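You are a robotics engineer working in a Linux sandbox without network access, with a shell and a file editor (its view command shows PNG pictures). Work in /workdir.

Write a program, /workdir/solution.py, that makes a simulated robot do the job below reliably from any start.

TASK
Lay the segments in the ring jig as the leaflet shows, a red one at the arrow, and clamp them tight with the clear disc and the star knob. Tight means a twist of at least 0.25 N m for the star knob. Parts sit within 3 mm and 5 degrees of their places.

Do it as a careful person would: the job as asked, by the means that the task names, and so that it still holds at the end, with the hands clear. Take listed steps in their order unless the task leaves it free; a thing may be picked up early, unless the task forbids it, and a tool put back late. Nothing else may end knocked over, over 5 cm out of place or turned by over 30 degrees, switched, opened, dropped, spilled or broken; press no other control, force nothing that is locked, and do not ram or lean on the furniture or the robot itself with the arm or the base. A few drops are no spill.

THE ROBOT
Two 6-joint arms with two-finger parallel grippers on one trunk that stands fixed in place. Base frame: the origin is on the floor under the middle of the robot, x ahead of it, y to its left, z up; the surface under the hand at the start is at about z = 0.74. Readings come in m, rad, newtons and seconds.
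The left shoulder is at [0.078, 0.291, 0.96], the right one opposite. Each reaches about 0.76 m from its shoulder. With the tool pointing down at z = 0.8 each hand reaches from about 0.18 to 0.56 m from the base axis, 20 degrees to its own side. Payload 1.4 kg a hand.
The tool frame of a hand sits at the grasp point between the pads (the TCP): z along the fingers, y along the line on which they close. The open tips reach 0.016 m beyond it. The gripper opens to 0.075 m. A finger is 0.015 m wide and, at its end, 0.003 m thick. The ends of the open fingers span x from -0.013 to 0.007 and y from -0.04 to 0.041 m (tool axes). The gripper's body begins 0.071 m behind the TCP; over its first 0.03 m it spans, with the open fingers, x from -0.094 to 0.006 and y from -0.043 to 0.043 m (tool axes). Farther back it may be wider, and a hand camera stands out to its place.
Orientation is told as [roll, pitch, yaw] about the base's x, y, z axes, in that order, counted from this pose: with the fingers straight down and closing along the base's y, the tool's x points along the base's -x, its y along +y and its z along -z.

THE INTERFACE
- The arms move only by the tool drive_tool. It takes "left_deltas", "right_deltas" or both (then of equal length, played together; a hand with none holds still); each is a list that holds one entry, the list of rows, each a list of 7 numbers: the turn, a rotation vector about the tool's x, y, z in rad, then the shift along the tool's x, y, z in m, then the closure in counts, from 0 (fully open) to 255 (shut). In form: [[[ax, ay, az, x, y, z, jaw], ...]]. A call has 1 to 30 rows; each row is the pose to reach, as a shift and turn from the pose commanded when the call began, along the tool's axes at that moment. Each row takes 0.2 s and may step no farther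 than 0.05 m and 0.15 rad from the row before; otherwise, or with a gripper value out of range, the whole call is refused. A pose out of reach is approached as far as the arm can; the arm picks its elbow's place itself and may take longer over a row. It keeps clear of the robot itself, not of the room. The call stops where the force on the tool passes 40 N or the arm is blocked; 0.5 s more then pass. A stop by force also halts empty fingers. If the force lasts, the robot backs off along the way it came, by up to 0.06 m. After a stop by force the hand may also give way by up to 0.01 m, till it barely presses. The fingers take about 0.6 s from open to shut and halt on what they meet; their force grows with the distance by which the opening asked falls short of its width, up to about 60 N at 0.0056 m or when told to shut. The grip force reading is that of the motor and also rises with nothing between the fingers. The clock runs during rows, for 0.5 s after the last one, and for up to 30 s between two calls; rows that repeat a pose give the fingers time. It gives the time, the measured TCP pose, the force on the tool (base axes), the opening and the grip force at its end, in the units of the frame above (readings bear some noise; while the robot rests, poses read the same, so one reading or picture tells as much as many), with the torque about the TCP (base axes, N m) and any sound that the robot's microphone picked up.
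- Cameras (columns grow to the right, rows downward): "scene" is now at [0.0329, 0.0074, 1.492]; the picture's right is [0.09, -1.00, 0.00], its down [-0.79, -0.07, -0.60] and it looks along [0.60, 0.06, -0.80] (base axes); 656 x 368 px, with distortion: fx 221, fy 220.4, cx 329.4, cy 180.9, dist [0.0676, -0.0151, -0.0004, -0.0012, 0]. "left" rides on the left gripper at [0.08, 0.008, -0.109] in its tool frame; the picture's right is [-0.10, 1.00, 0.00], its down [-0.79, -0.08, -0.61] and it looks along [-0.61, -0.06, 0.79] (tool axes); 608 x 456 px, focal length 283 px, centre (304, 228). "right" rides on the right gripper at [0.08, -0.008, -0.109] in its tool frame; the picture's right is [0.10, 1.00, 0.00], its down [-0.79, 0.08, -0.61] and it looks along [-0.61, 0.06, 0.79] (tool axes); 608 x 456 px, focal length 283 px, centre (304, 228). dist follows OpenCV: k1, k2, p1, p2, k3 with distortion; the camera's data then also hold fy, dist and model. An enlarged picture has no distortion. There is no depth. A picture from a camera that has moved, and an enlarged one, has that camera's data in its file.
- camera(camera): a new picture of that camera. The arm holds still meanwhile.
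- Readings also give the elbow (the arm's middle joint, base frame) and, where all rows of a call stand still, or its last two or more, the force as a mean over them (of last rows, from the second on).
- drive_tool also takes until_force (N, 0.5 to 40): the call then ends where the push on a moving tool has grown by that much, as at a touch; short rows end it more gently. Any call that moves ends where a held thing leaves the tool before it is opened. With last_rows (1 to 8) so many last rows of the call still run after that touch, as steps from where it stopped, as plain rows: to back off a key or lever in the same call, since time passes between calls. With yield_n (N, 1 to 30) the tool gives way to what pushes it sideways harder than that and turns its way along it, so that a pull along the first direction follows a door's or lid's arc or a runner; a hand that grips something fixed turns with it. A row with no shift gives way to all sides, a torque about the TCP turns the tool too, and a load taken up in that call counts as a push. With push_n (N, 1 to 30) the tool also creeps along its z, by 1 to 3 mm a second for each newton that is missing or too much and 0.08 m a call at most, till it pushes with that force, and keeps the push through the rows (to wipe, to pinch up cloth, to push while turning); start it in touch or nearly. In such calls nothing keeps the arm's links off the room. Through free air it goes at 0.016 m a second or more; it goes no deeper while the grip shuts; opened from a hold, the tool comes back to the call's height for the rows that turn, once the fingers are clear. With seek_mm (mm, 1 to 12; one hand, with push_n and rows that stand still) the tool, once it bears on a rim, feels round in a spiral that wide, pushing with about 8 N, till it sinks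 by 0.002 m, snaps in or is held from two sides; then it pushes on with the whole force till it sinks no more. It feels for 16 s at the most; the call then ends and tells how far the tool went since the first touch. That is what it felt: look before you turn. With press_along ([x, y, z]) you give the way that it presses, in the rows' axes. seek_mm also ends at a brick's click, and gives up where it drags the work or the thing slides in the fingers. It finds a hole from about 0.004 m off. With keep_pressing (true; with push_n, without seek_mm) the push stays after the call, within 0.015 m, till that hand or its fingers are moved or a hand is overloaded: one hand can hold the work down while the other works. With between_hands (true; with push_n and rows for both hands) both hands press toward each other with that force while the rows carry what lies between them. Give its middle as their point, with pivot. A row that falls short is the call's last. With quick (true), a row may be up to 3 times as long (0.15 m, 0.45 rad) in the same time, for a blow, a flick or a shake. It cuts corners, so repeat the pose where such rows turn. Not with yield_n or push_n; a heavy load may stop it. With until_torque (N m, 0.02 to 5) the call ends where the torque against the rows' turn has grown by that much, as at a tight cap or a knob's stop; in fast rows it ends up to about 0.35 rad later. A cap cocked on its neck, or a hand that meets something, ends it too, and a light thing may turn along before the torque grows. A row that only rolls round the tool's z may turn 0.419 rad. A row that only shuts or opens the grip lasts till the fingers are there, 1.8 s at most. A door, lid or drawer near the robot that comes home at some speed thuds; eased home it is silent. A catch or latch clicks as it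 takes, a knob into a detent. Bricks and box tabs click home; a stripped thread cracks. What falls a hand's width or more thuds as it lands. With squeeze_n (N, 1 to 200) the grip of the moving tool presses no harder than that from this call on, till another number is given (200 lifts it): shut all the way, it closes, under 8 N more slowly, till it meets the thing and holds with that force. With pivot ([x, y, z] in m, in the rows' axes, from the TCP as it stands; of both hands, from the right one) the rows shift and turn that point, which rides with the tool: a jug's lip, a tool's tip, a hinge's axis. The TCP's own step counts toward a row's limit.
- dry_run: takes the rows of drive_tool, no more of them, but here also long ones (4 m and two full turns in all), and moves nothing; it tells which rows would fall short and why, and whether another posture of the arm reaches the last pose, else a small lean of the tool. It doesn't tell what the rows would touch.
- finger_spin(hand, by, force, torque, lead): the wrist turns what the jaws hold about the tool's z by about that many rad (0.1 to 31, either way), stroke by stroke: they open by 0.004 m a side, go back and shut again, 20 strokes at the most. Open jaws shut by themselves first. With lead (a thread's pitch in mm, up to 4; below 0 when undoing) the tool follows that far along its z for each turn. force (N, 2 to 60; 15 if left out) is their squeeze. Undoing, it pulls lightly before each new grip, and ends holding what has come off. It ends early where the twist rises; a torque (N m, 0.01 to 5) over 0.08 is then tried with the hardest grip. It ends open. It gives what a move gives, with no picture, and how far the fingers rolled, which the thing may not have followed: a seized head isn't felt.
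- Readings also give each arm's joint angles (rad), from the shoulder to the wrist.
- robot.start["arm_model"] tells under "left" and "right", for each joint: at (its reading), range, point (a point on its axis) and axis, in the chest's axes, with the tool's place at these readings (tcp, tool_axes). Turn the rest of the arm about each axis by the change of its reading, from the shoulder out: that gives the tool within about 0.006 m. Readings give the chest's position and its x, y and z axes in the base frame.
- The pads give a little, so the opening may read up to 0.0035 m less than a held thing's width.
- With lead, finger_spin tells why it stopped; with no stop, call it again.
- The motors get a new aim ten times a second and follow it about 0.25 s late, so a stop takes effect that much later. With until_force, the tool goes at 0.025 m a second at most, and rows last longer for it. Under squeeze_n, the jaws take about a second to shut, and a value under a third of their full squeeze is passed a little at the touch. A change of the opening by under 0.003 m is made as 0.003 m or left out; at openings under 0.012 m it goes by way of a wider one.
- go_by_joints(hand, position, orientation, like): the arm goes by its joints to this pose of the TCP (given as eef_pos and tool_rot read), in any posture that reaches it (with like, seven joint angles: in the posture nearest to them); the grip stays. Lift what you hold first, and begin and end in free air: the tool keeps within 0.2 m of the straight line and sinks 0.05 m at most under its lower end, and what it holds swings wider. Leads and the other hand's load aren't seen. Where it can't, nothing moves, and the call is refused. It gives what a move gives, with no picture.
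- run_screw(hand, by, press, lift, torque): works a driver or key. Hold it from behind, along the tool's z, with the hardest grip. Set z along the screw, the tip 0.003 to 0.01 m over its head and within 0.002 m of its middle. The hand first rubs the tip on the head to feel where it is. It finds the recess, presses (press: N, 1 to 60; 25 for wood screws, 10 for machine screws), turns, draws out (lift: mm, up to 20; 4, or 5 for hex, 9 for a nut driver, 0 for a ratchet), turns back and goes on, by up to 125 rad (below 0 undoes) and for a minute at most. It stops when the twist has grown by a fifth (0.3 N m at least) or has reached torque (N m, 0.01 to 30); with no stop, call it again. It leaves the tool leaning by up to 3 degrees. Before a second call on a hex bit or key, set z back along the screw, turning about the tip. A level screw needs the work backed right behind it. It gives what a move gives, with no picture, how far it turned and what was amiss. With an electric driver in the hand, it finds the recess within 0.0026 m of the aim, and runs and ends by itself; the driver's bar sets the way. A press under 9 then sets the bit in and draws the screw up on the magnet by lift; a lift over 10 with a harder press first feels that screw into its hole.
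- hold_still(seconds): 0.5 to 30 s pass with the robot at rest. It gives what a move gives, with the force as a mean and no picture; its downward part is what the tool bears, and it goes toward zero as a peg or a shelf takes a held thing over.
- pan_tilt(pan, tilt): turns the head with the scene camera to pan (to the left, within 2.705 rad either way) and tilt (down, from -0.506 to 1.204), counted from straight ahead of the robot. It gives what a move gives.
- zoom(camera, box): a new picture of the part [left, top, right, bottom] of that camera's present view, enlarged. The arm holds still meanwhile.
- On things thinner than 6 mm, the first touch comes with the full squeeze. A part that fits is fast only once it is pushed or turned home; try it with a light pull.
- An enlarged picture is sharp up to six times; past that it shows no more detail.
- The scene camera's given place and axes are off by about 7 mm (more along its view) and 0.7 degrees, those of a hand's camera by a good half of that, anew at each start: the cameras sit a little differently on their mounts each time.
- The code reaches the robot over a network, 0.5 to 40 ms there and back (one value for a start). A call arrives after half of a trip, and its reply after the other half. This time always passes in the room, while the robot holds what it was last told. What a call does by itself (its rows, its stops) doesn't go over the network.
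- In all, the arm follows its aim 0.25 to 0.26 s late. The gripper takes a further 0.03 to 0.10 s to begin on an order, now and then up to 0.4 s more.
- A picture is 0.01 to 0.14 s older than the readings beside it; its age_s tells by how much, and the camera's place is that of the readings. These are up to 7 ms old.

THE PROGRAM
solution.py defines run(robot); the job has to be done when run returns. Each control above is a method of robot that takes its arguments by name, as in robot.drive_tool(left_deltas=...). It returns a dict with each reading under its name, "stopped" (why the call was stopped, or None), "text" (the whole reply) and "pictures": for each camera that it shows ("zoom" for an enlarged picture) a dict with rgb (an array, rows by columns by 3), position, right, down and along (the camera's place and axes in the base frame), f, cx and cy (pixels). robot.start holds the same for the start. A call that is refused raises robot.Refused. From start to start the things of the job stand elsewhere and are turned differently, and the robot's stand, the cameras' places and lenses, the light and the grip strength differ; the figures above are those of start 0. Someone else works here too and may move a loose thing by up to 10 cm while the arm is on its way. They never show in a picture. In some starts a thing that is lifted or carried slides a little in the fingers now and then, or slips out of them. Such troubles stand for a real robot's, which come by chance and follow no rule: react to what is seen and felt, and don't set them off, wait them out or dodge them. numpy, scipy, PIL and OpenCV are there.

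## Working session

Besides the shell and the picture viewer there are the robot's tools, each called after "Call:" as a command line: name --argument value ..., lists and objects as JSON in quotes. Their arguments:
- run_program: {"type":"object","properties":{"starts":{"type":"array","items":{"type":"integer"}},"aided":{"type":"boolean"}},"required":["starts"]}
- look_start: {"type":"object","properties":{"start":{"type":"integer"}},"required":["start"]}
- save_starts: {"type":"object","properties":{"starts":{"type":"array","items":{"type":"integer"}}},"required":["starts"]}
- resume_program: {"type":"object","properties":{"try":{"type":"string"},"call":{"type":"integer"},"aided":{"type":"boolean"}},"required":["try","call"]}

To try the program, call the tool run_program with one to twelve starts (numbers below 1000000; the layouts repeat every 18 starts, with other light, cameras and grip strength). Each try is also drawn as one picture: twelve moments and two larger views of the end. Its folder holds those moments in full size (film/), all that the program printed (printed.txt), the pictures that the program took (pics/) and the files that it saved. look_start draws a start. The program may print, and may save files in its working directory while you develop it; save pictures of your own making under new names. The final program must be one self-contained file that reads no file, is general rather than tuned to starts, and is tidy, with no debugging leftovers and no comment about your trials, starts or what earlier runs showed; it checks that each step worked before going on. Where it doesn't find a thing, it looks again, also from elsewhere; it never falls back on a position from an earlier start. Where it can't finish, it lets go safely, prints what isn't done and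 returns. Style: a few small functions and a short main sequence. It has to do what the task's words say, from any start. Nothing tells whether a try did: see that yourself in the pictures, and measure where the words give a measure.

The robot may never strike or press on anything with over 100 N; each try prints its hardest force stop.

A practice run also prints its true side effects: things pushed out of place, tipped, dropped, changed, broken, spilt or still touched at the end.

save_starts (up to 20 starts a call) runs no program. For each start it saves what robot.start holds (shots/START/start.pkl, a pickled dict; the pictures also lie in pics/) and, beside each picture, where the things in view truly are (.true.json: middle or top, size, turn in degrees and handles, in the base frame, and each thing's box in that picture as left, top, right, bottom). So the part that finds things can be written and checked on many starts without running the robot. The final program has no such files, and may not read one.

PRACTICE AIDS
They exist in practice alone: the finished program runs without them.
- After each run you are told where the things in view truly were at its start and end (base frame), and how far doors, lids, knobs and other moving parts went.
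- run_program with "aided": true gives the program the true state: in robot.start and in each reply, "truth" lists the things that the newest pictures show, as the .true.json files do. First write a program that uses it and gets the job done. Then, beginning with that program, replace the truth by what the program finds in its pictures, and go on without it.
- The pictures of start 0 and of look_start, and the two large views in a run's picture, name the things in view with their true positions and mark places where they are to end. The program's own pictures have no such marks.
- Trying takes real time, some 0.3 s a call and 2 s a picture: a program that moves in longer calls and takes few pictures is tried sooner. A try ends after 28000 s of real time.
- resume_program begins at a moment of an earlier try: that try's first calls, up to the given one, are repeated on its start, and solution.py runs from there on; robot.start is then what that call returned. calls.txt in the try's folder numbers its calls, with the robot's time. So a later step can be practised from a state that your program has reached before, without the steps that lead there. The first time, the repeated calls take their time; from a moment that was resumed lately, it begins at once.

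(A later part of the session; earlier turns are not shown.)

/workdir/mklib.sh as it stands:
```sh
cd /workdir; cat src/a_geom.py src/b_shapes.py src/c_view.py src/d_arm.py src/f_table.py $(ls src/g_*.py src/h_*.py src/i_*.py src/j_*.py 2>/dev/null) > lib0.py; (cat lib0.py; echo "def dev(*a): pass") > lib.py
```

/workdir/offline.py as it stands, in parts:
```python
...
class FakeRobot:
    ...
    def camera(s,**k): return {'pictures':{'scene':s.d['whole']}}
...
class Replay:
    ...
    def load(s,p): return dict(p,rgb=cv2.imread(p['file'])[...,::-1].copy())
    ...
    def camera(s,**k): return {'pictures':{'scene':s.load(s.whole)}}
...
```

```bash
cd /workdir && cat src/f_table.py
```

```text
# ---------------------------------------------------------------- what lies on the table

# How the tone of a pocket differs from that of the jig's plate.
TONES = {'red': (-0.7, 0.76, 0.2), 'dark': (-0.85, 0.23, 0.15), 'pale': (0, 0.06, 0.19), 'empty': (-0.1, 0, 0)}


class Heights:
    """A map of how high things stand, in cells of a millimetre."""
    CORNER, CELLS = np.array([0.0, -1.0]), (1000, 1700)

    def __init__(self, grid=None):
        self.grid = np.full(self.CELLS, TABLE, np.float32) if grid is None else grid.copy()

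    def cells(self, points):
        cells = np.clip(((points[..., :2] - self.CORNER) * 1000).round().astype(int), 0, np.array(self.CELLS) - 1)
        return cells[..., 0], cells[..., 1]

    def under(self, points):
        return self.grid[self.cells(points)]

    def gap(self, poses, points, margins=0):
        """For each pose, how far the lowest of these points stays above the map."""
        placed = apply(poses, points)
        return (placed[..., 2] - self.under(placed) - margins).min(-1)

    def clearance(self, tools, opening):
        """How far the gripper stays above the map, less a margin that grows away from the fingertips."""
        return self.gap(tools, gripper_points(opening), 0.07 * (0.016 - GRIPPER[:, 2]))

    def add(self, corners, grow=0):
        """Raises the map to the upper side of the convex body with these corners."""
        rows, columns = self.cells(corners)
        window = tuple(slice(max(index.min() - grow, 0), index.max() + grow + 1) for index in (rows, columns))
        xy = np.dstack(np.mgrid[window]) / 1000 + self.CORNER
        planes = ConvexHull(corners).equations
        level = -(xy @ planes[:, :2].T + planes[:, 3]) / np.where(abs(planes[:, 2]) < 1e-6, 1e-6, planes[:, 2])
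        top, bottom = level[..., planes[:, 2] > -1e-6].min(-1), level[..., planes[:, 2] <= -1e-6].max(-1)
        body = cv2.dilate(np.where(top >= bottom, top, 0).astype(np.float32), round_kernel(grow))
        known = self.grid[window]
        np.maximum(known, body[:known.shape[0], :known.shape[1]], out=known)


def round_kernel(radius):
    return cv2.getStructuringElement(cv2.MORPH_ELLIPSE, (2 * radius + 1,) * 2)


def prism(outline, top):
    return np.array([[x, y, z] for x, y in outline[:, :2] for z in (TABLE - 0.001, top)])


def blobs(mask, least):
    """The pixels of each patch that is large enough, the largest first."""
    opened = cv2.morphologyEx(mask.astype(np.uint8), cv2.MORPH_OPEN, round_kernel(1))
    _, labels, stats, _ = cv2.connectedComponentsWithStats(opened)
    order = 1 + np.argsort(-stats[1:, cv2.CC_STAT_AREA])
    return [np.argwhere(labels == i)[:, ::-1] for i in order if stats[i, cv2.CC_STAT_AREA] >= least]


def leaflet_slope(hull):
    """From the leaflet's outline as cast on the table: the ends of its foot, and the way from there to its top."""
    sides = np.roll(hull, -1, 0) - hull
    foot = np.argmax(abs(sides[:, 1]) * (hull[:, 0] + sides[:, 0] / 2 < hull[:, 0].min() + 0.06))
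    along = unit(sides[foot]) * np.sign(sides[foot, 1])
    back = np.cross(along, Z)
    ends = ((hull - hull[foot]) @ along)[(hull - hull[foot]) @ back < 0.1]
    return hull[foot] + np.outer([ends.min(), ends.max()], along), 0.2 * back + 0.3 * Z


def patches(tone):
    """Where the tone, told as its difference from the table's, is that of each kind of part."""
    bright, red, yellow = np.moveaxis(tone, -1, 0)
    black, brass = (bright < -0.42) & (red < 0.05) & ((red > -0.07) | (bright < -1)), (yellow > 0.4) & (red < yellow / 2)
    solid = binary_fill_holes(binary_closing(black | brass, round_kernel(3)))
    return {('disc', 'knob'): binary_opening(solid, round_kernel(6)),
            ('knob',): solid & (cv2.dilate(brass.astype(np.uint8), round_kernel(16)) > 0),
            ('red',): red > 0.42,
            ('dark',): (red > 0.08) & (red <= 0.42) & (red > yellow + 0.03) & (bright < -0.25),
            ('pale',): (yellow > 0.05) & (red < yellow) & (red > -0.1) & (bright > -0.7)}


def shows_brass(view, knob):
    _, red, yellow = view.tone[view.outline(apply(knob, barrel(0.008, -0.0115, 0.0115))) > 0].T
    return ((yellow > 0.5) & (red < yellow / 2)).sum() > 0.05 * len(red)


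def face_down(shape, pose):
    """That pose set exactly on a face, or None where it leans."""
    normals = shape.faces @ pose[:3, :3].T
    lowest = normals[normals[:, 2].argmin()]
    return frame(swing_onto(lowest, -Z) @ pose[:3, :3], pose[:3, 3]) if lowest[2] < -np.cos(rad(11)) else None


def orientations(downs, step):
    """All turns that have one of these directions pointing down, in steps of yaw."""
    return (about(Z, rad(np.arange(0, 360, step)))[:, None] @ swing_onto(downs, -Z)).reshape(-1, 3, 3)


def spread(count, widest):
    """Directions spread evenly round -z, up to that angle from it."""
    drop = 1 - (np.arange(count) + 0.5) / count * (1 - np.cos(widest))
    return unit(np.c_[np.cos(2.4 * np.arange(count)), np.sin(2.4 * np.arange(count)), -drop / np.sqrt(1 - drop ** 2)])


LYING = {SEGMENT: orientations(SEGMENT.faces[1:5], 15), KNOB: orientations(KNOB.faces[:3], 15), DISC: np.eye(3)[None]}
LEANING = {SEGMENT: orientations(spread(20, rad(90)), 20), DISC: swing_onto(spread(24, rad(35)), -Z),
           KNOB: (swing_onto(spread(80, rad(180)), -Z)[:, None] @ about(Z, rad([0, 30]))).reshape(-1, 3, 3)}
COCKED = nudge(np.r_[np.zeros((1, 6)), np.c_[ring(0.22, 0, 6), ring(0, 0.0035, 6)]])  # level, or up on a wall


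def identify(view, shape, middle):
    """The pose of a part of that shape whose middle is about there, and how well it fits."""
    strays = ring(0.005, 0, 4) if shape is SEGMENT else np.r_[ring(0.008, 0, 6), ring(0.016, 0, 12)]
    middles = np.r_[[middle], middle + strays][:, None]
    pose, score = best_fit(view, shape, frame(LYING[shape], middles), 7, RESTING)
    if score < 0.68:
        other, other_score = best_fit(view, shape, frame(LEANING[shape], middles[:7]), 7, FREE if shape is DISC else LEVEL)
        if other_score > score + 0.05:
            return other, other_score
    return pose, score


def seat(view, shape, pose, heights):
    """Slides a part along the line of sight till it rests on the map."""
    ray = (pose[:3, 3] - view.pose[:3, 3]) / (view.pose[2, 3] - pose[2, 3])
    poses = shifted(pose, np.outer(np.arange(-0.05, 0.04, 0.0005), ray))
    feet = np.r_[shape.points, shape.corners]
    if face_down(shape, pose) is not None:
        feet = (pose[2, :3] * (shape.corners @ pose[2, :3]).min())[None]
    return poses[(heights.gap(poses, feet) < 0.0003).argmax()]


def tilt_gain(view, pocket, level_score):
    """How much better the segment in a pocket fits as cocked on one of the walls than as lying level."""
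    poses, scores = fit(view, SEGMENT_TOP, pocket @ COCKED, [5, 4, 3, 2], np.array([0.1, 0.1, 0.1, 0.002, 0.002, 0.001]))
    return scores.max() - scores[poses[:, 2, 2] > np.cos(rad(7))].max(initial=level_score)


class Part:
    """A segment, the disc or the knob. While a hand holds it, its pose is given in the tool's frame."""

    def __init__(self, kind, pose):
        self.kind, self.shape, self.pose = kind, SHAPES[kind], pose

    def turn_up(self, up):
        """A segment is alike on both sides: this counts the side that faces up as its top."""
        if self.shape is SEGMENT and self.pose[:3, 2] @ up < 0:
            self.pose = self.pose @ frame(DOWN)

    @property
    def corners(self):
        return apply(self.pose, self.shape.corners)

    def is_still(self, view):
        """Whether this view shows the part where it was."""
        poses, scores = fit(view, self.shape, self.pose, [3, 2, 2], RESTING)
        return scores[0] > 0.5 and abs(poses[0] - self.pose)[:3, 3].max() < 0.003 and abs(poses[0] - self.pose).max() < 0.1


class Table:
    """The work as the scene camera shows it. The jig, as first seen, fixes the frame for everything."""

    def __init__(self, robot, pan):
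        self.robot, self.fix, self.jig = robot, np.eye(4), np.eye(4)
        self.loose, self.filled, self.topmost, self.tight = [], [], None, False
        robot.pan_tilt(pan=pan, tilt=1.0)
        self.picture = robot.camera(camera='scene')['pictures']['scene']
        seen, _ = self.find_jig(self.look(np.array([0.46, -0.1, TABLE]), 1.4), FREE)
        self.jig = frame(about(Z, yaw_of(seen)), [*seen[:2, 3], TABLE])
        self.fix = self.jig @ inv(seen)

    def look(self, point, span):
        whole = View(self.picture, self.fix @ camera_pose(self.picture))
        picture = self.robot.zoom(camera='scene', box=whole.box(point, span))['pictures']['zoom']
        return View(picture, self.fix @ camera_pose(picture))

    @property
    def pockets(self):
        return self.jig @ POCKETS

    @property
    def progress(self):
        return len(self.filled) + (1 + (self.topmost.kind == 'knob') + self.tight if self.topmost else 0)

    @property
    def due(self):
        """The kind of part that the leaflet asks for next."""
        missing = [colour for pocket, colour in enumerate(PATTERN) if pocket not in self.filled]
        return 'knob' if self.topmost else min(missing, key=LAYING_ORDER.index, default='disc')

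    def heights(self, without=None):
        """The map of the fixtures and the loose parts."""
        heights = Heights(self.fixed.grid)
        for part in self.loose:
            if part is not without:
                heights.add(part.corners, 2)
            if part.shape is DISC:
                heights.add(apply(part.pose, PLATE))
        return heights

    def laid_jig(self, view, jig):
        """The shape of the laid segments' tops and of as much of the jig as they leave in sight."""
        covered = np.zeros_like(view.hidden)
        for corners in apply(jig @ POCKETS[self.filled], SEGMENT.corners * [1.15, 1.15, 1]):
            covered |= view.outline(corners, 2)
        in_sight = sample(covered, view.pixels(apply(jig, JIG.points))) == 0
        tops = [each for top in apply(POCKETS[self.filled], SEGMENT.corners[:4]) for each in loop(top, Z, 4, 0.15)]
        return Shape(tops, bright=[[part[in_sight] for part in JIG.parts]])

    def find_jig(self, wide, leeway):
        """Finds the green base round a plate, then fits the jig close up and turns it to its arrow."""
        places = np.r_[combinations(np.arange(0.3, 0.66, 0.004), np.arange(-0.6, 0.4, 0.004), [TABLE + 0.01])].T
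        green = (wide.tone[..., 1] < np.median(wide.tone[..., 1]) - 0.2).astype(np.float32)
        votes = sum(weight * sample(green, wide.pixels(places[:, None] + ring(radius, 0, 24))).mean(1)
                    for radius, weight in ((0.104, 1), (0.116, 1), (0.08, -2), (0.05, -2)))
        guess = frame(pos=places[votes.argmax()] - 0.01 * Z)
        view = self.look(guess[:3, 3] + RIM * Z, 0.38)
        span = np.arange(-2, 3) * 0.005
        guesses = around(guess, span, span, yaw_of(self.jig) + rad([-10, 0, 10]))
        jig, score = best_fit(view, self.laid_jig(view, self.jig) if self.filled else JIG, guesses, 7, leeway)
        if score < 0.25:
            raise Trouble('the jig is not to be seen')
        turns = jig @ frame(about(Z, rad(30) * np.arange(12)))
        arrow = np.array([[x, y, RIM] for x in (0.092, 0.096) for y in (-0.002, 0.002)])
        return turns[sample(view.tone[..., 1], view.pixels(apply(turns, arrow))).mean(1).argmax()], view

    def work_area(self, view):
        """Where each pixel meets the table, and which of them lie within reach.
        Sets the view's tones off from the table's."""
        places = view.ground(np.dstack(np.mgrid[:view.rgb.shape[0], :view.rgb.shape[1]][::-1]), TABLE)
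        area = (abs(places[..., 0] - 0.45) < 0.27) & (abs(places[..., 1] - self.jig[1, 3]) < 0.56) & (view.hidden == 0)
        tones = view.tone[area]
        view.tone -= np.median(tones[tones[:, 2] > np.median(tones[:, 2]) - 0.04], 0)
        stand = (places[..., 0] < 0.23) & (view.tone[..., 0] < -0.3) & (view.tone[..., 1] < 0.05)
        return places, area & ~stand

    def survey(self):
        """Looks afresh at the jig, at what is laid and at what lies loose."""
        wide = self.look(np.array([0.46, self.jig[1, 3], TABLE]), 1.25)
        jig, close = self.find_jig(wide, RESTING)
        self.jig = frame(about(Z, yaw_of(jig)), [*jig[:2, 3], TABLE])
        self.find_topmost(close)
        if not self.topmost:
            self.find_laid(close)
        self.map_fixtures(wide)
        self.loose = [part for part in self.loose if part.is_still(wide)]
        self.find_loose(wide, self.look)

    def find_topmost(self, view):
        """The disc or the knob, whichever sits uppermost on the stud."""
        found = []
        for kind, seated in SEATED.items():
            middles = np.outer(seated + np.arange(0, 0.03, 0.004), Z)
            guesses = self.jig @ frame(about(Z, rad([0, 15, 30, 45])), middles[:, None])
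            found.append((*best_fit(view, SHAPES[kind], guesses, 4, ON_STUD), kind))
        pose, score, kind = max(found, key=lambda each: each[1])
        dev('topmost', None, f'{[(k, round(float(s), 2), ((p - self.jig)[:3, 3] * 1e3).round(1)) for p, s, k in found]}', *([view, (SHAPES[kind], pose)] if len(self.filled) == 12 else []))  # DEV
        self.topmost = Part(kind, pose) if score > 0.45 else None

    def find_laid(self, view):
        """Which pockets hold a segment of their colour that sits well down in them."""
        poses, scores = fit(view, SEGMENT_TOP, self.pockets, [5, 4, 3, 2], IN_POCKET)
        plate = np.median(sample(view.tone, view.pixels(apply(self.jig, ring(0.088, FLOOR, 36)))), 0)
        tones = np.median(sample(view.tone, view.pixels(apply(self.pockets, SEGMENT_TOP.points * [0.6, 0.6, 1]))), 1) - plate
        kinds = [min(TONES, key=lambda kind: norm((tone - TONES[kind]) * [0.15, 1, 1])) for tone in tones]
        offsets = norm((poses - self.pockets)[:, :3, 3], axis=1)
        dev('laid', None, f'{"".join(k[0] for k in kinds)} {scores.round(2)} {(offsets * 1e3).round(1)}', view, (SEGMENT_TOP, poses))  # DEV
        trust = 0.1 * np.isin(range(12), self.filled)
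        self.filled = [i for i, pocket in enumerate(self.pockets) if kinds[i] == PATTERN[i] and offsets[i] < 0.0025
                       and scores[i] > 0.55 - trust[i] and tilt_gain(view, pocket, scores[i]) < 0.09 + trust[i]]

    def map_fixtures(self, view):
        """Maps the leaflet, the boards, the robot's stand, the wall and the jig with what is laid in it.
        coloured lists what shows the parts' tones without being a loose part."""
        self.fixed, self.coloured = Heights(), [apply(self.jig, ring(0.012, RIM, 8) + 0.094 * X)]
        places, area = self.work_area(view)
        clear = view.outline(apply(self.jig, ring(0.105, FLOOR, 24)), 2) == 0
        bright, red, yellow = np.moveaxis(view.tone, -1, 0)
        for paper in blobs(clear & (bright > -0.2) & (yellow < -0.05) & (abs(places[..., 0] - 0.74) < 0.12), 2000)[:1]:
            foot, slope = leaflet_slope(view.ground(cv2.convexHull(paper.astype(np.int32))[:, 0], TABLE))
            self.fixed.add(np.r_[foot, foot + slope, foot + slope * [1, 1, 0]], 2)
            self.coloured.append(np.r_[foot + 0.1 * slope, foot + slope])
            clear &= view.outline(np.r_[foot, foot + slope], 2) == 0
        slate = (yellow < -0.07) & (red < -0.055) & (red > -0.25) & (abs(bright + 0.2) < 0.4)
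        for board in blobs(area & clear & slate, 2000):
            box = cv2.minAreaRect(view.ground(board, TABLE + BOARD)[:, :2].astype(np.float32))
            self.fixed.add(prism(cv2.boxPoints(box), TABLE + BOARD), 2)
        for half_width, top in ((1, TABLE + 0.03), (0.12, 0.9)):
            self.fixed.add(prism(combinations((0, STAND), (-half_width, half_width)).T, top))
        self.fixed.add(prism(combinations((0, 1), (self.jig[1, 3] + WALL, 1)).T, 2.0))
        self.fixed.add(prism(apply(self.jig, ring(0.1415, 0, 4, rad(45))), TABLE + BASE), 1)
        for radius, top in ((0.093, FLOOR), (0.087, RIM), (0.008, STUD_TOP)):
            self.fixed.add(prism(apply(self.jig, ring(radius, 0, 24)), TABLE + top))
        for corners in apply(self.pockets[self.filled], SEGMENT.corners):
            self.fixed.add(corners)
            if self.due not in SEATED:
                self.coloured.append(corners)
        if self.topmost:
            self.fixed.add(self.topmost.corners)
            self.fixed.add(apply(self.jig, PLATE + SEATED['disc'] * Z))
            top = self.topmost.corners[:, 2].max() - TABLE
            self.coloured.append(apply(self.jig, barrel(0.021, SEATED['disc'] - 0.005, top)))

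    def find_loose(self, wide, look):
        """Looks closely at all patches in the parts' tones that nothing known accounts for."""
        close, rest = None, self.work_area(wide)[1]
        for corners in self.coloured + [part.corners for part in self.loose]:
            rest &= wide.outline(corners, 2) == 0
        for kinds, mask in patches(wide.tone).items():
            untried = mask & (self.due not in SEATED or self.due in kinds)
            while (depth := cv2.distanceTransform((untried & rest).astype(np.uint8), cv2.DIST_L2, 5)).max() > 3.5:
                pixel = np.array(np.unravel_index(depth.argmax(), depth.shape)[::-1])
                patch = np.argwhere(depth > 1)[:, ::-1]
                for _ in range(3):
                    pixel = patch[norm(patch - pixel, axis=1) < 13].mean(0)
                middle = wide.ground(pixel, TABLE + 0.02)
                if close is None or sample(close.hidden, close.pixels(middle + ring(0.04, 0, 8))).any():
                    close = look(middle, 0.42)
                found = [(*identify(close, SHAPES[kind], middle), kind) for kind in kinds]
                pose, score, kind = max(found, key=lambda each: each[1])
                untried &= wide.outline(middle + ring(0.016, 0, 8)) == 0
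                getattr(self, 'dev', []).append((kind, score, pose, close))  # DEV
                covered = mask[wide.outline(apply(pose, 0.8 * SHAPES[kind].corners)) > 0]
                fits = score > 0.4 and shows_brass(close, pose) if kind == 'knob' else score > 0.45
                if fits and covered.sum() > 0.55 * len(covered):
                    poses, _ = fit(close, SHAPES[kind], seat(close, SHAPES[kind], pose, self.fixed), [3, 2], RESTING)
                    self.loose.append(Part(kind, poses[0]))
                    rest &= wide.outline(self.loose[-1].corners, 2) == 0
```

```bash
cd /workdir && ls runs/034_start110/film runs/034_start110/pics | head -120; cat mk.sh final.sh; cat mont.py
```

```text
runs/034_start110/film:
00_0s.png
01_34s.png
02_70s.png
03_120s.png
04_179s.png
05_268s.png
06_382s.png
07_532s.png
08_696s.png
09_859s.png
10_1029s.png
11_1156s.png

runs/034_start110/pics:
000_left.json
000_left.png
000_right.json
000_right.png
000_scene.json
000_scene.png
009_scene.json
009_scene.png
010_zoom.json
010_zoom.png
011_zoom.json
011_zoom.png
012_zoom.json
012_zoom.png
013_zoom.json
013_zoom.png
014_zoom.json
014_zoom.png
015_zoom.json
015_zoom.png
016_zoom.json
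016_zoom.png
018_zoom.json
018_zoom.png
019_zoom.json
019_zoom.png
020_zoom.json
020_zoom.png
021_zoom.json
021_zoom.png
022_zoom.json
022_zoom.png
023_zoom.json
023_zoom.png
024_zoom.json
024_zoom.png
029_left.json
029_left.png
034_left.json
034_left.png
038_left.json
038_left.png
043_left.json
043_left.png
048_left.json
048_left.png
053_left.json
053_left.png
057_left.json
057_left.png
062_left.json
062_left.png
070_right.json
070_right.png
075_right.json
075_right.png
079_right.json
079_right.png
084_right.json
084_right.png
089_right.json
089_right.png
094_right.json
094_right.png
099_right.json
099_right.png
103_right.json
103_right.png
107_zoom.json
107_zoom.png
108_zoom.json
108_zoom.png
113_zoom.json
113_zoom.png
125_zoom.json
125_zoom.png
126_zoom.json
126_zoom.png
127_zoom.json
127_zoom.png
132_zoom.json
132_zoom.png
139_zoom.json
139_zoom.png
144_zoom.json
144_zoom.png
150_zoom.json
150_zoom.png
153_zoom.json
153_zoom.png
160_zoom.json
160_zoom.png
161_zoom.json
161_zoom.png
167_zoom.json
167_zoom.png
176_zoom.json
176_zoom.png
177_zoom.json
177_zoom.png
184_zoom.json
184_zoom.png
185_zoom.json
185_zoom.png
192_zoom.json
cd /workdir; sh mklib.sh; cat lib0.py dev_tail.txt > solution.py
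for s in "$@"; do echo "$s" >> solution.py; done
python3 -c "import ast;ast.parse(open('solution.py').read())"
cd /workdir; sh mklib.sh; grep -v "# DEV$" lib0.py > solution.py; python3 -c "import ast;ast.parse(open('solution.py').read())"
import sys,cv2,numpy as np
def mont(ims,cols,w=None,out='v/m.png'):
    ims=[cv2.imread(i) if isinstance(i,str) else i for i in ims]
    w=w or ims[0].shape[1]
    ims=[cv2.resize(i,(w,int(i.shape[0]*w/i.shape[1])),interpolation=cv2.INTER_AREA if w<i.shape[1] else cv2.INTER_CUBIC) for i in ims]
    h=max(i.shape[0] for i in ims)
    rows=(len(ims)+cols-1)//cols
    M=np.zeros((rows*h,cols*w,3),np.uint8)
    for k,i in enumerate(ims): M[k//cols*h:k//cols*h+i.shape[0],k%cols*w:k%cols*w+w]=i
    cv2.imwrite(out,M)
if __name__=='__main__':
    mont(sys.argv[3:],int(sys.argv[1]),int(sys.argv[2]))
```

```bash
cd /workdir && ls runs/034_start110/pics/*.png | sed -n 45,90p | xargs -n1 basename | tr '\n' ' '; python3 mont.py 3 600 runs/034_start110/pics/{139,144,150,153,160,167,176,184,192}_zoom.png; python3 - <<'E'
import json,glob
for f in sorted(glob.glob('/workdir/runs/034_start110/pics/*.json'))[40:75]:
    d=json.load(open(f)); print(f[-14:], {k:(v if not isinstance(v,list) else [round(x,3) for x in v]) for k,v in d.items() if k in('position','along','camera')})
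E
```

```text
153_zoom.png 160_zoom.png 161_zoom.png 167_zoom.png 176_zoom.png 177_zoom.png 184_zoom.png 185_zoom.png 192_zoom.png 193_zoom.png 194_zoom.png 199_zoom.png 203_zoom.png 204_zoom.png 205_zoom.png 210_zoom.png 220_zoom.png 230_zoom.png 231_zoom.png 232_zoom.png 236_zoom.png 243_zoom.png 247_zoom.png 251_zoom.png 258_zoom.png 265_zoom.png 266_zoom.png 270_left.png 272_zoom.png 274_zoom.png 276_zoom.png 282_left.png 289_right.png 291_zoom.png 300_zoom.png 301_zoom.png 305_left.png 307_zoom.png 310_zoom.png 312_zoom.png 317_left.png 325_right.png 327_zoom.png 336_zoom.png 337_zoom.png 342_left.png /132_zoom.json {'position': [0.41, 0.013, 0.916], 'along': [0.203, 0.905, -0.373]}
/139_zoom.json {'position': [0.404, 0.019, 0.895], 'along': [0.194, 0.897, -0.397]}
/144_zoom.json {'position': [0.401, -0.011, 0.894], 'along': [0.848, -0.384, -0.364]}
/150_zoom.json {'position': [0.4, -0.009, 0.874], 'along': [0.847, -0.379, -0.373]}
/153_zoom.json {'position': [0.398, -0.006, 0.859], 'along': [0.85, -0.376, -0.37]}
/160_zoom.json {'position': [0.027, -0.011, 1.486], 'along': [0.535, -0.08, -0.841]}
/161_zoom.json {'position': [0.027, -0.011, 1.486], 'along': [0.535, -0.08, -0.841]}
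/167_zoom.json {'position': [0.406, 0.055, 0.903], 'along': [0.017, 0.958, -0.286]}
/176_zoom.json {'position': [0.027, -0.011, 1.486], 'along': [0.535, -0.08, -0.841]}
/177_zoom.json {'position': [0.027, -0.011, 1.486], 'along': [0.535, -0.08, -0.841]}
/184_zoom.json {'position': [0.027, -0.011, 1.486], 'along': [0.535, -0.08, -0.841]}
/185_zoom.json {'position': [0.027, -0.011, 1.486], 'along': [0.535, -0.08, -0.841]}
/192_zoom.json {'position': [0.027, -0.011, 1.486], 'along': [0.535, -0.08, -0.841]}
/193_zoom.json {'position': [0.027, -0.011, 1.486], 'along': [0.535, -0.08, -0.841]}
/194_zoom.json {'position': [0.027, -0.011, 1.486], 'along': [0.535, -0.08, -0.841]}
/199_zoom.json {'position': [0.441, 0.033, 0.894], 'along': [0.94, 0.278, -0.198]}
/203_zoom.json {'position': [0.027, -0.011, 1.486], 'along': [0.535, -0.08, -0.841]}
/204_zoom.json {'position': [0.027, -0.011, 1.486], 'along': [0.535, -0.08, -0.841]}
/205_zoom.json {'position': [0.027, -0.011, 1.486], 'along': [0.535, -0.08, -0.841]}
/210_zoom.json {'position': [0.535, 0.164, 0.892], 'along': [0.208, -0.916, -0.343]}
/220_zoom.json {'position': [0.534, 0.166, 0.866], 'along': [0.199, -0.914, -0.353]}
/230_zoom.json {'position': [0.027, -0.011, 1.486], 'along': [0.535, -0.08, -0.841]}
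/231_zoom.json {'position': [0.027, -0.011, 1.486], 'along': [0.535, -0.08, -0.841]}
/232_zoom.json {'position': [0.027, -0.011, 1.486], 'along': [0.535, -0.08, -0.841]}
/236_zoom.json {'position': [0.24, -0.153, 0.922], 'along': [0.519, 0.503, -0.691]}
/243_zoom.json {'position': [0.244, -0.147, 0.903], 'along': [0.529, 0.524, -0.667]}
/247_zoom.json {'position': [0.431, -0.226, 0.919], 'along': [0.638, 0.34, -0.69]}
/251_zoom.json {'position': [0.43, -0.228, 0.895], 'along': [0.655, 0.346, -0.672]}
/258_zoom.json {'position': [0.428, -0.228, 0.883], 'along': [0.65, 0.356, -0.672]}
/265_zoom.json {'position': [0.027, -0.011, 1.486], 'along': [0.535, -0.08, -0.841]}
/266_zoom.json {'position': [0.027, -0.011, 1.486], 'along': [0.535, -0.08, -0.841]}
/270_left.json {'position': [0.539, 0.241, 1.08], 'along': [-0.167, -0.163, -0.972]}
/272_zoom.json {'position': [0.539, 0.241, 1.08], 'along': [-0.167, -0.163, -0.972]}
/274_zoom.json {'position': [0.539, 0.241, 1.08], 'along': [-0.167, -0.163, -0.972]}
/276_zoom.json {'position': [0.539, 0.241, 1.08], 'along': [-0.167, -0.163, -0.972]}
```

View /workdir/v/m.png

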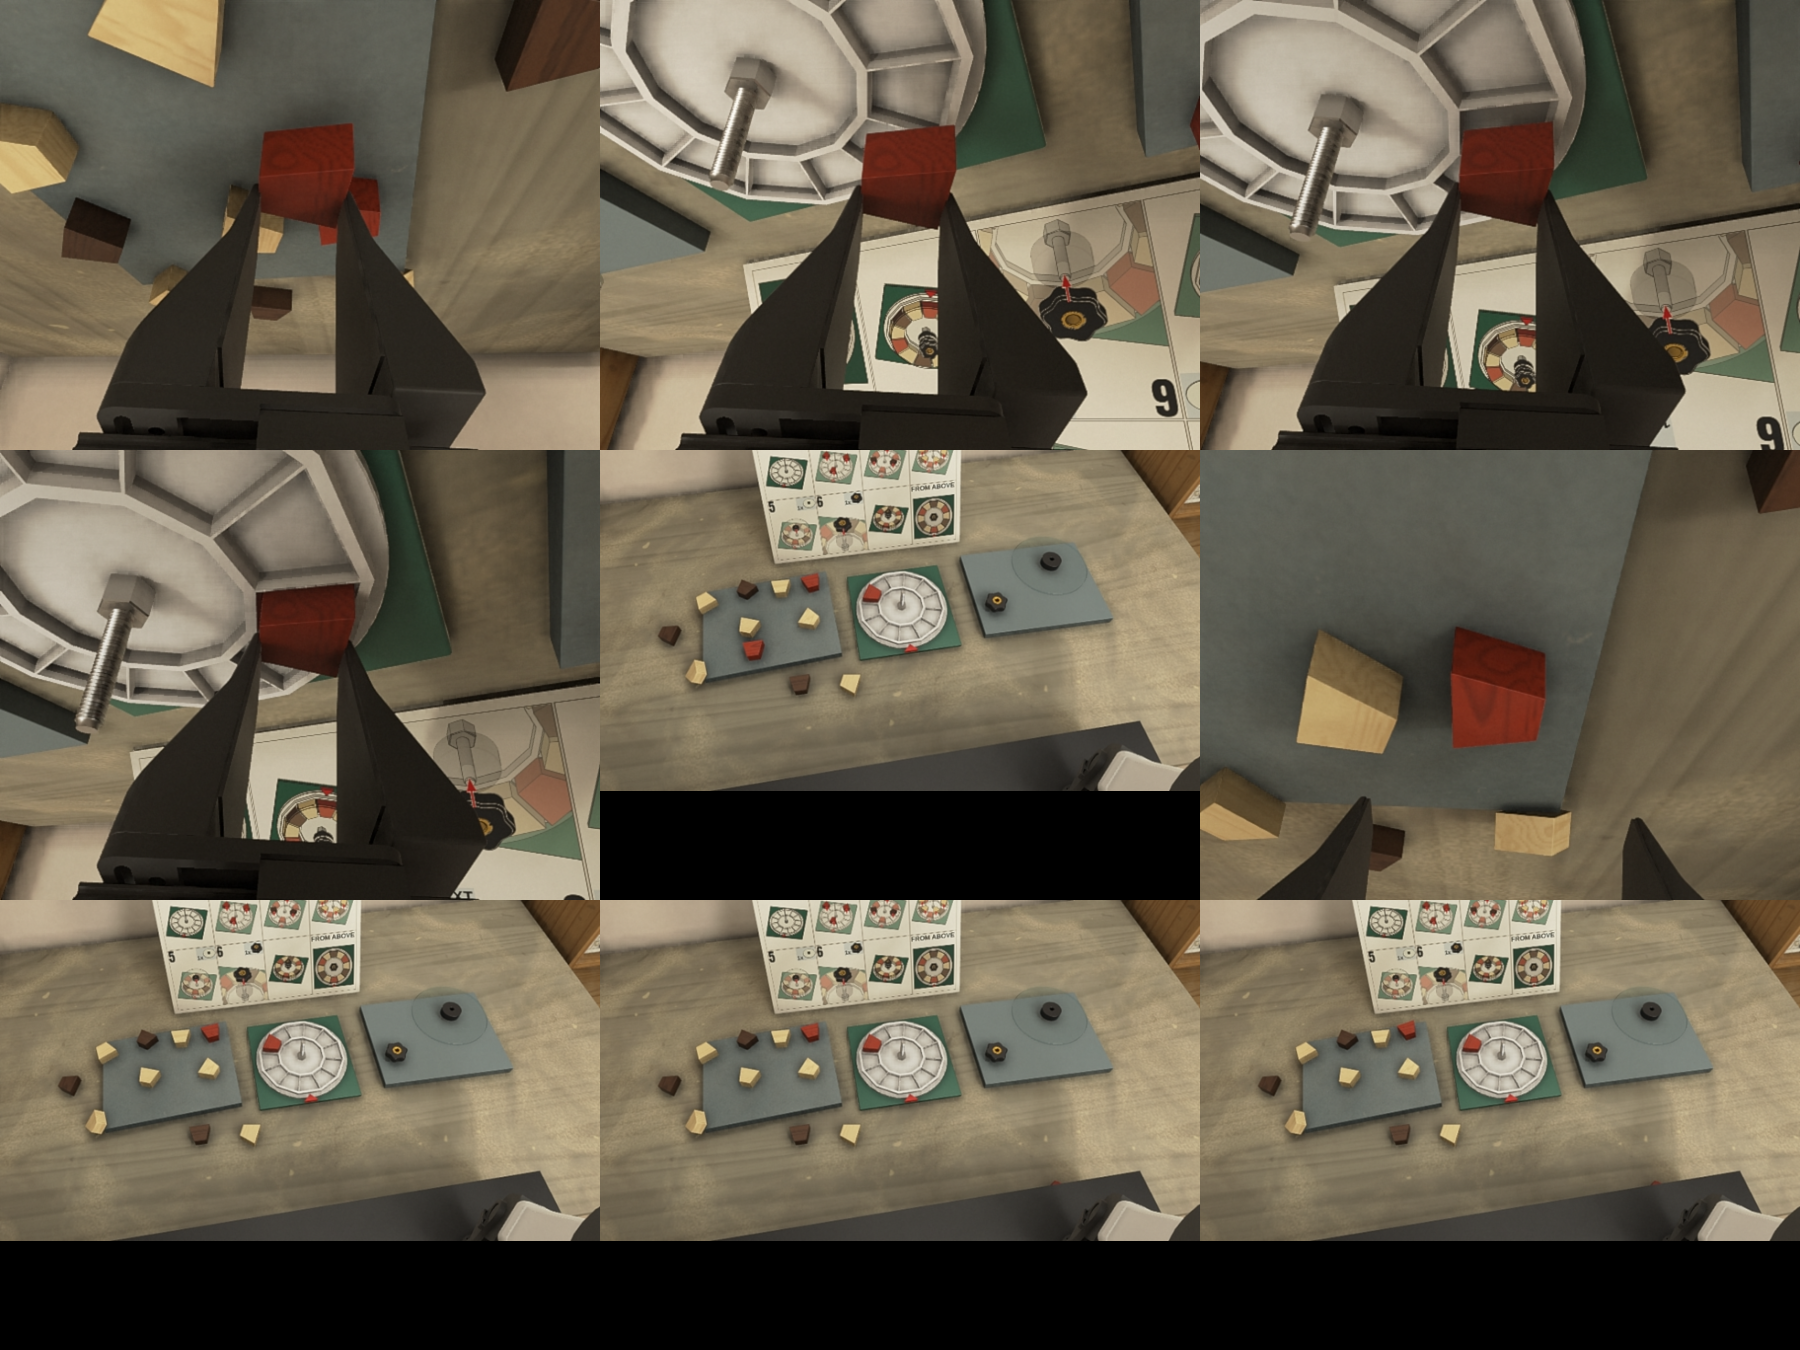

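```bash
cd /workdir && cat > probe.py <<'E'
import cv2, numpy as np
def run(robot):
    print(robot.start['text'])
    p = robot.camera(camera='scene')['pictures']['scene']
    p = robot.camera(camera='right')['pictures']['right']
    p = robot.camera(camera='left')['pictures']['left']
E
cp probe.py solution.py
```

```text
(no output)
```

Call:
resume_program --try "034_start110" --call 147

```text
start 110: the program ran to its end; ended at 190 s after 3 calls; force stops 0; side effects: sr padauk4 is still touched; picture: runs/035_start110/film.png
truly, at the start (base frame, m): ring jig middle [0.48, -0.14, 0.775], turned -90.0 degrees; red wood segment middle [0.497, 0.105, 0.768], turned 80.0 degrees; pale wood segment middle [0.393, 0.261, 0.763], turned -49.0 degrees; dark wood segment middle [0.565, 0.17, 0.768], turned -125.0 degrees; pale wood segment middle [0.334, -0.015, 0.75], turned 156.0 degrees; red wood segment middle [0.422, 0.155, 0.768], turned -90.0 degrees; pale wood segment middle [0.557, 0.099, 0.768], turned -93.0 degrees; dark wood segment middle [0.494, 0.327, 0.75], turned -20.0 degrees; pale wood segment middle [0.471, 0.045, 0.768], turned -34.0 degrees; red wood segment middle [0.56, 0.035, 0.768], turned -80.0 degrees; pale wood segment middle [0.473, 0.165, 0.768], turned -111.0 degrees; dark wood segment middle [0.346, 0.075, 0.75], turned 90.0 degrees; pale wood segment middle [0.549, 0.251, 0.768], turned 119.0 degrees; press disc middle [0.532, -0.472, 0.769], turned 91.0 degrees; star knob middle [0.45, -0.325, 0.769], turned -91.0 degrees; segment board middle [0.489, 0.127, 0.749], turned -87.0 degrees
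truly, at the end (base frame, m): ring jig middle [0.48, -0.14, 0.775], turned -90.0 degrees; red wood segment middle [0.512, -0.086, 0.766], turned -30.0 degrees; pale wood segment middle [0.393, 0.261, 0.763], turned -49.0 degrees; dark wood segment middle [0.565, 0.17, 0.768], turned -125.0 degrees; pale wood segment middle [0.334, -0.015, 0.75], turned 156.0 degrees; red wood segment middle [0.401, 0.133, 0.896], turned -90.0 degrees; pale wood segment middle [0.557, 0.099, 0.768], turned -93.0 degrees; dark wood segment middle [0.494, 0.327, 0.75], turned -20.0 degrees; pale wood segment middle [0.471, 0.045, 0.768], turned -34.0 degrees; red wood segment middle [0.56, 0.035, 0.768], turned -80.0 degrees; pale wood segment middle [0.473, 0.165, 0.768], turned -111.0 degrees; dark wood segment middle [0.346, 0.075, 0.75], turned 90.0 degrees; pale wood segment middle [0.549, 0.251, 0.768], turned 119.0 degrees; press disc middle [0.532, -0.472, 0.769], turned 91.0 degrees; segment board middle [0.489, 0.127, 0.749], turned -87.0 degrees; segment ring leaflet middle [0.739, -0.098, 0.873], turned -91.0 degrees
t: 189.6
left_eef_pos: [0.274, 0.2994, 1.0842]
left_tool_rot: [-0.007, -0.538, 0.0]
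left_ft_force: [0.0, 0.6, 0.0]
left_wrist_torque: [-0.02, 0.01, 0.03]
left_grip_width: 0.0477
left_gripper_force: 0.0
left_joint angles: [-0.003, -0.452, 0.0, 1.787, 1.271, 1.562, -0.003]
left_elbow: [-0.035, 0.3001, 1.198]
right_eef_pos: [0.3884, 0.1626, 0.9456]
right_tool_rot: [-0.15, -0.829, 1.635]
right_ft_force: [1.4, 1.9, -0.9]
right_wrist_torque: [0.03, -0.01, 0.0]
right_grip_width: 0.029
right_gripper_force: 51.3
right_joint angles: [0.874, 0.653, 0.0, 1.264, 0.468, 1.166, -0.532]
right_elbow: [0.1759, -0.1619, 1.17]
right joints allow a turn about the tool's z of: [2.618, -1.396]
chest position: [0.0, 0.0, 0.96]
chest axes: [[1.0, 0.0, 0.0], [0.0, 1.0, 0.0], [0.0, 0.0, 1.0]]
head pan, tilt: [-0.148, 0.998]
stops so far: 1
```

Call:
resume_program --try "034_start110" --call 153

```text
start 110: the program ran to its end; ended at 206 s after 3 calls; force stops 0; side effects: none; picture: runs/036_start110/film.png
truly, at the start (base frame, m): ring jig middle [0.48, -0.14, 0.775], turned -90.0 degrees; red wood segment middle [0.497, 0.105, 0.768], turned 80.0 degrees; pale wood segment middle [0.393, 0.261, 0.763], turned -49.0 degrees; dark wood segment middle [0.565, 0.17, 0.768], turned -125.0 degrees; pale wood segment middle [0.334, -0.015, 0.75], turned 156.0 degrees; red wood segment middle [0.422, 0.155, 0.768], turned -90.0 degrees; pale wood segment middle [0.557, 0.099, 0.768], turned -93.0 degrees; dark wood segment middle [0.494, 0.327, 0.75], turned -20.0 degrees; pale wood segment middle [0.471, 0.045, 0.768], turned -34.0 degrees; red wood segment middle [0.56, 0.035, 0.768], turned -80.0 degrees; pale wood segment middle [0.473, 0.165, 0.768], turned -111.0 degrees; dark wood segment middle [0.346, 0.075, 0.75], turned 90.0 degrees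; pale wood segment middle [0.549, 0.251, 0.768], turned 119.0 degrees; press disc middle [0.532, -0.472, 0.769], turned 91.0 degrees; star knob middle [0.45, -0.325, 0.769], turned -91.0 degrees; segment board middle [0.489, 0.127, 0.749], turned -87.0 degrees
truly, at the end (base frame, m): ring jig middle [0.48, -0.14, 0.775], turned -90.0 degrees; red wood segment middle [0.512, -0.086, 0.766], turned -30.0 degrees; pale wood segment middle [0.393, 0.261, 0.763], turned -49.0 degrees; dark wood segment middle [0.565, 0.17, 0.768], turned -125.0 degrees; pale wood segment middle [0.334, -0.015, 0.75], turned 156.0 degrees; pale wood segment middle [0.557, 0.099, 0.768], turned -93.0 degrees; dark wood segment middle [0.494, 0.327, 0.75], turned -20.0 degrees; pale wood segment middle [0.471, 0.045, 0.768], turned -34.0 degrees; red wood segment middle [0.561, 0.035, 0.768], turned -80.0 degrees; pale wood segment middle [0.473, 0.165, 0.768], turned -111.0 degrees; dark wood segment middle [0.346, 0.075, 0.75], turned 90.0 degrees; pale wood segment middle [0.549, 0.251, 0.768], turned 119.0 degrees; press disc middle [0.532, -0.472, 0.769], turned 91.0 degrees; segment board middle [0.489, 0.127, 0.749], turned -87.0 degrees; segment ring leaflet middle [0.739, -0.098, 0.873], turned -91.0 degrees; press board middle [0.488, -0.421, 0.753], turned -91.0 degrees
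t: 205.7
left_eef_pos: [0.274, 0.2993, 1.0841]
left_tool_rot: [-0.005, -0.536, -0.002]
left_ft_force: [0.0, 0.7, 0.0]
left_wrist_torque: [-0.02, 0.01, 0.03]
left_grip_width: 0.0477
left_gripper_force: 0.0
left_joint angles: [-0.003, -0.452, 0.0, 1.787, 1.271, 1.562, -0.003]
left_elbow: [-0.035, 0.3001, 1.198]
right_eef_pos: [0.5504, 0.0466, 0.8655]
right_tool_rot: [0.178, 0.513, -1.344]
right_ft_force: [-4.2, -1.4, -2.7]
right_wrist_torque: [0.0, 0.0, -0.02]
right_grip_width: 0.075
right_gripper_force: 0.1
right_joint angles: [0.431, 1.169, 0.0, 0.663, 1.002, 1.119, 1.892]
right_elbow: [0.2989, -0.1899, 1.063]
right joints allow a turn about the tool's z of: [0.0, -0.175]
chest position: [0.0, 0.0, 0.96]
chest axes: [[1.0, 0.0, 0.0], [0.0, 1.0, 0.0], [0.0, 0.0, 1.0]]
head pan, tilt: [-0.148, 0.998]
stops so far: 3
stopped in row 2 (right hand): the arm was blocked; the commanded pose is now the measured one
```

Call:
resume_program --try "034_start110" --call 171

```text
start 110: the program ran to its end; ended at 239 s after 3 calls; force stops 1, the hardest at 40 N; side effects: none; picture: runs/037_start110/film.png
truly, at the start (base frame, m): ring jig middle [0.48, -0.14, 0.775], turned -90.0 degrees; red wood segment middle [0.497, 0.105, 0.768], turned 80.0 degrees; pale wood segment middle [0.393, 0.261, 0.763], turned -49.0 degrees; dark wood segment middle [0.565, 0.17, 0.768], turned -125.0 degrees; pale wood segment middle [0.334, -0.015, 0.75], turned 156.0 degrees; red wood segment middle [0.422, 0.155, 0.768], turned -90.0 degrees; pale wood segment middle [0.557, 0.099, 0.768], turned -93.0 degrees; dark wood segment middle [0.494, 0.327, 0.75], turned -20.0 degrees; pale wood segment middle [0.471, 0.045, 0.768], turned -34.0 degrees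; red wood segment middle [0.56, 0.035, 0.768], turned -80.0 degrees; pale wood segment middle [0.473, 0.165, 0.768], turned -111.0 degrees; dark wood segment middle [0.346, 0.075, 0.75], turned 90.0 degrees; pale wood segment middle [0.549, 0.251, 0.768], turned 119.0 degrees; press disc middle [0.532, -0.472, 0.769], turned 91.0 degrees; star knob middle [0.45, -0.325, 0.769], turned -91.0 degrees; segment board middle [0.489, 0.127, 0.749], turned -87.0 degrees
truly, at the end (base frame, m): ring jig middle [0.48, -0.14, 0.775], turned -90.0 degrees; red wood segment middle [0.512, -0.086, 0.766], turned -30.0 degrees; pale wood segment middle [0.393, 0.262, 0.763], turned -51.0 degrees; dark wood segment middle [0.565, 0.17, 0.768], turned -125.0 degrees; pale wood segment middle [0.334, -0.015, 0.75], turned 156.0 degrees; pale wood segment middle [0.557, 0.099, 0.768], turned -93.0 degrees; dark wood segment middle [0.494, 0.327, 0.75], turned -20.0 degrees; pale wood segment middle [0.471, 0.045, 0.768], turned -34.0 degrees; red wood segment middle [0.568, 0.041, 0.768], turned -75.0 degrees; pale wood segment middle [0.473, 0.165, 0.768], turned -111.0 degrees; dark wood segment middle [0.346, 0.075, 0.75], turned 90.0 degrees; pale wood segment middle [0.548, 0.252, 0.768], turned 119.0 degrees; press disc middle [0.532, -0.472, 0.769], turned 91.0 degrees; star knob middle [0.45, -0.325, 0.769], turned -91.0 degrees; segment board middle [0.489, 0.127, 0.749], turned -87.0 degrees; segment ring leaflet middle [0.739, -0.098, 0.873], turned -91.0 degrees
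t: 239.3
left_eef_pos: [0.274, 0.2993, 1.0841]
left_tool_rot: [-0.005, -0.536, -0.002]
left_ft_force: [0.0, 0.6, 0.0]
left_wrist_torque: [-0.02, 0.01, 0.03]
left_grip_width: 0.0477
left_gripper_force: 0.0
left_joint angles: [-0.003, -0.452, 0.0, 1.787, 1.271, 1.562, -0.003]
left_elbow: [-0.035, 0.3001, 1.198]
right_eef_pos: [0.5425, 0.0486, 0.9431]
right_tool_rot: [0.068, -0.688, 0.166]
right_ft_force: [2.4, 2.4, 0.7]
right_wrist_torque: [0.0, 0.03, -0.01]
right_grip_width: 0.075
right_gripper_force: 0.1
right_joint angles: [0.667, 0.941, 0.0, 0.7, 0.848, 1.819, 0.393]
right_elbow: [0.2429, -0.1559, 1.116]
right joints allow a turn about the tool's z of: [1.571, -2.443]
chest position: [0.0, 0.0, 0.96]
chest axes: [[1.0, 0.0, 0.0001], [0.0, 1.0, 0.0], [-0.0001, 0.0, 1.0]]
head pan, tilt: [-0.148, 0.998]
stops so far: 5, the hardest at 40 N
```

```bash
cd /workdir && ls runs/035_start110/* runs/036_start110/* runs/037_start110/* | head -80; sed -n 95,121p runs/034_start110/calls.txt | tr '\n' ';'
```

```text
runs/035_start110/calls.txt
runs/035_start110/film.png
runs/035_start110/printed.txt
runs/035_start110/solution.py
runs/036_start110/calls.txt
runs/036_start110/film.png
runs/036_start110/printed.txt
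runs/036_start110/solution.py
runs/037_start110/calls.txt
runs/037_start110/film.png
runs/037_start110/printed.txt
runs/037_start110/solution.py

runs/035_start110/film:
00_0s.png
01_22s.png
02_34s.png
03_51s.png
04_65s.png
05_83s.png
06_94s.png
07_114s.png
08_132s.png
09_157s.png
10_179s.png
11_190s.png

runs/035_start110/pics:
175_scene.json
175_scene.png
176_right.json
176_right.png
177_left.json
177_left.png

runs/036_start110/film:
00_188s.png
01_188s.png
02_204s.png
03_204s.png
04_204s.png
05_204s.png
06_206s.png
07_206s.png
08_206s.png
09_206s.png
10_206s.png
11_206s.png

runs/036_start110/pics:
183_scene.json
183_scene.png
184_right.json
184_right.png
185_left.json
185_left.png

runs/037_start110/film:
00_204s.png
01_204s.png
02_220s.png
03_220s.png
04_220s.png
05_236s.png
06_236s.png
07_239s.png
08_239s.png
09_239s.png
10_239s.png
11_239s.png

runs/037_start110/pics:
205_scene.json
205_scene.png
206_right.json
206_right.png
207_left.json
207_left.png
95 108.8 s hold_still;96 108.8 s zoom;97 110.9 s drive_tool;98 114.1 s drive_tool;99 115.2 s drive_tool;100 116.3 s drive_tool;101 117.5 s drive_tool;102 119.0 s drive_tool;103 120.3 s drive_tool;104 123.5 s drive_tool;105 124.2 s go_by_joints;106 124.2 s zoom;107 124.4 s zoom;108 124.8 s zoom;109 132.0 s drive_tool;110 133.1 s drive_tool;111 134.1 s hold_still;112 134.2 s zoom;113 136.9 s drive_tool;114 138.1 s drive_tool;115 139.5 s drive_tool;116 141.0 s drive_tool;117 142.0 s hold_still;118 142.1 s zoom;119 146.1 s drive_tool;120 147.2 s drive_tool;121 148.2 s hold_still;
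```

View /workdir/runs/036_start110/film.png

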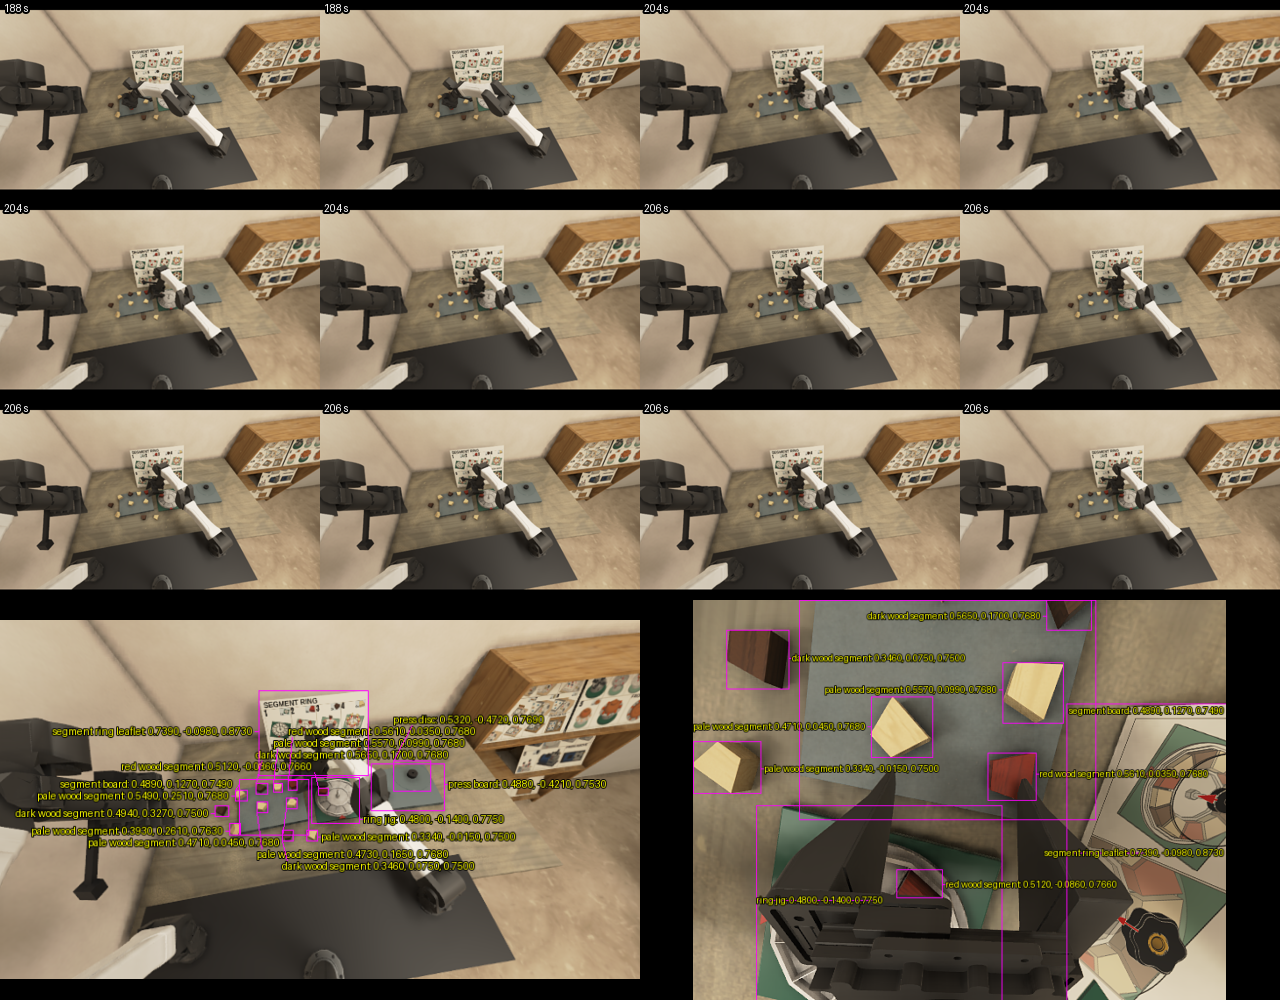

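```bash
cd /workdir && python3 mont.py 3 608 runs/035_start110/pics/176_right.png runs/036_start110/pics/184_right.png runs/037_start110/pics/206_right.png runs/034_start110/pics/{199,210,220}_zoom.png; cat runs/036_start110/pics/184_right.json
```

```text
{"position": [0.5201, 0.0582, 0.9937], "right": [0.9566, 0.22, 0.1912], "down": [0.1925, -0.9694, 0.1523], "along": [0.2189, -0.1089, -0.9697], "f": 282.7, "cx": 304.0, "cy": 228.0, "age_s": 0.035}
```

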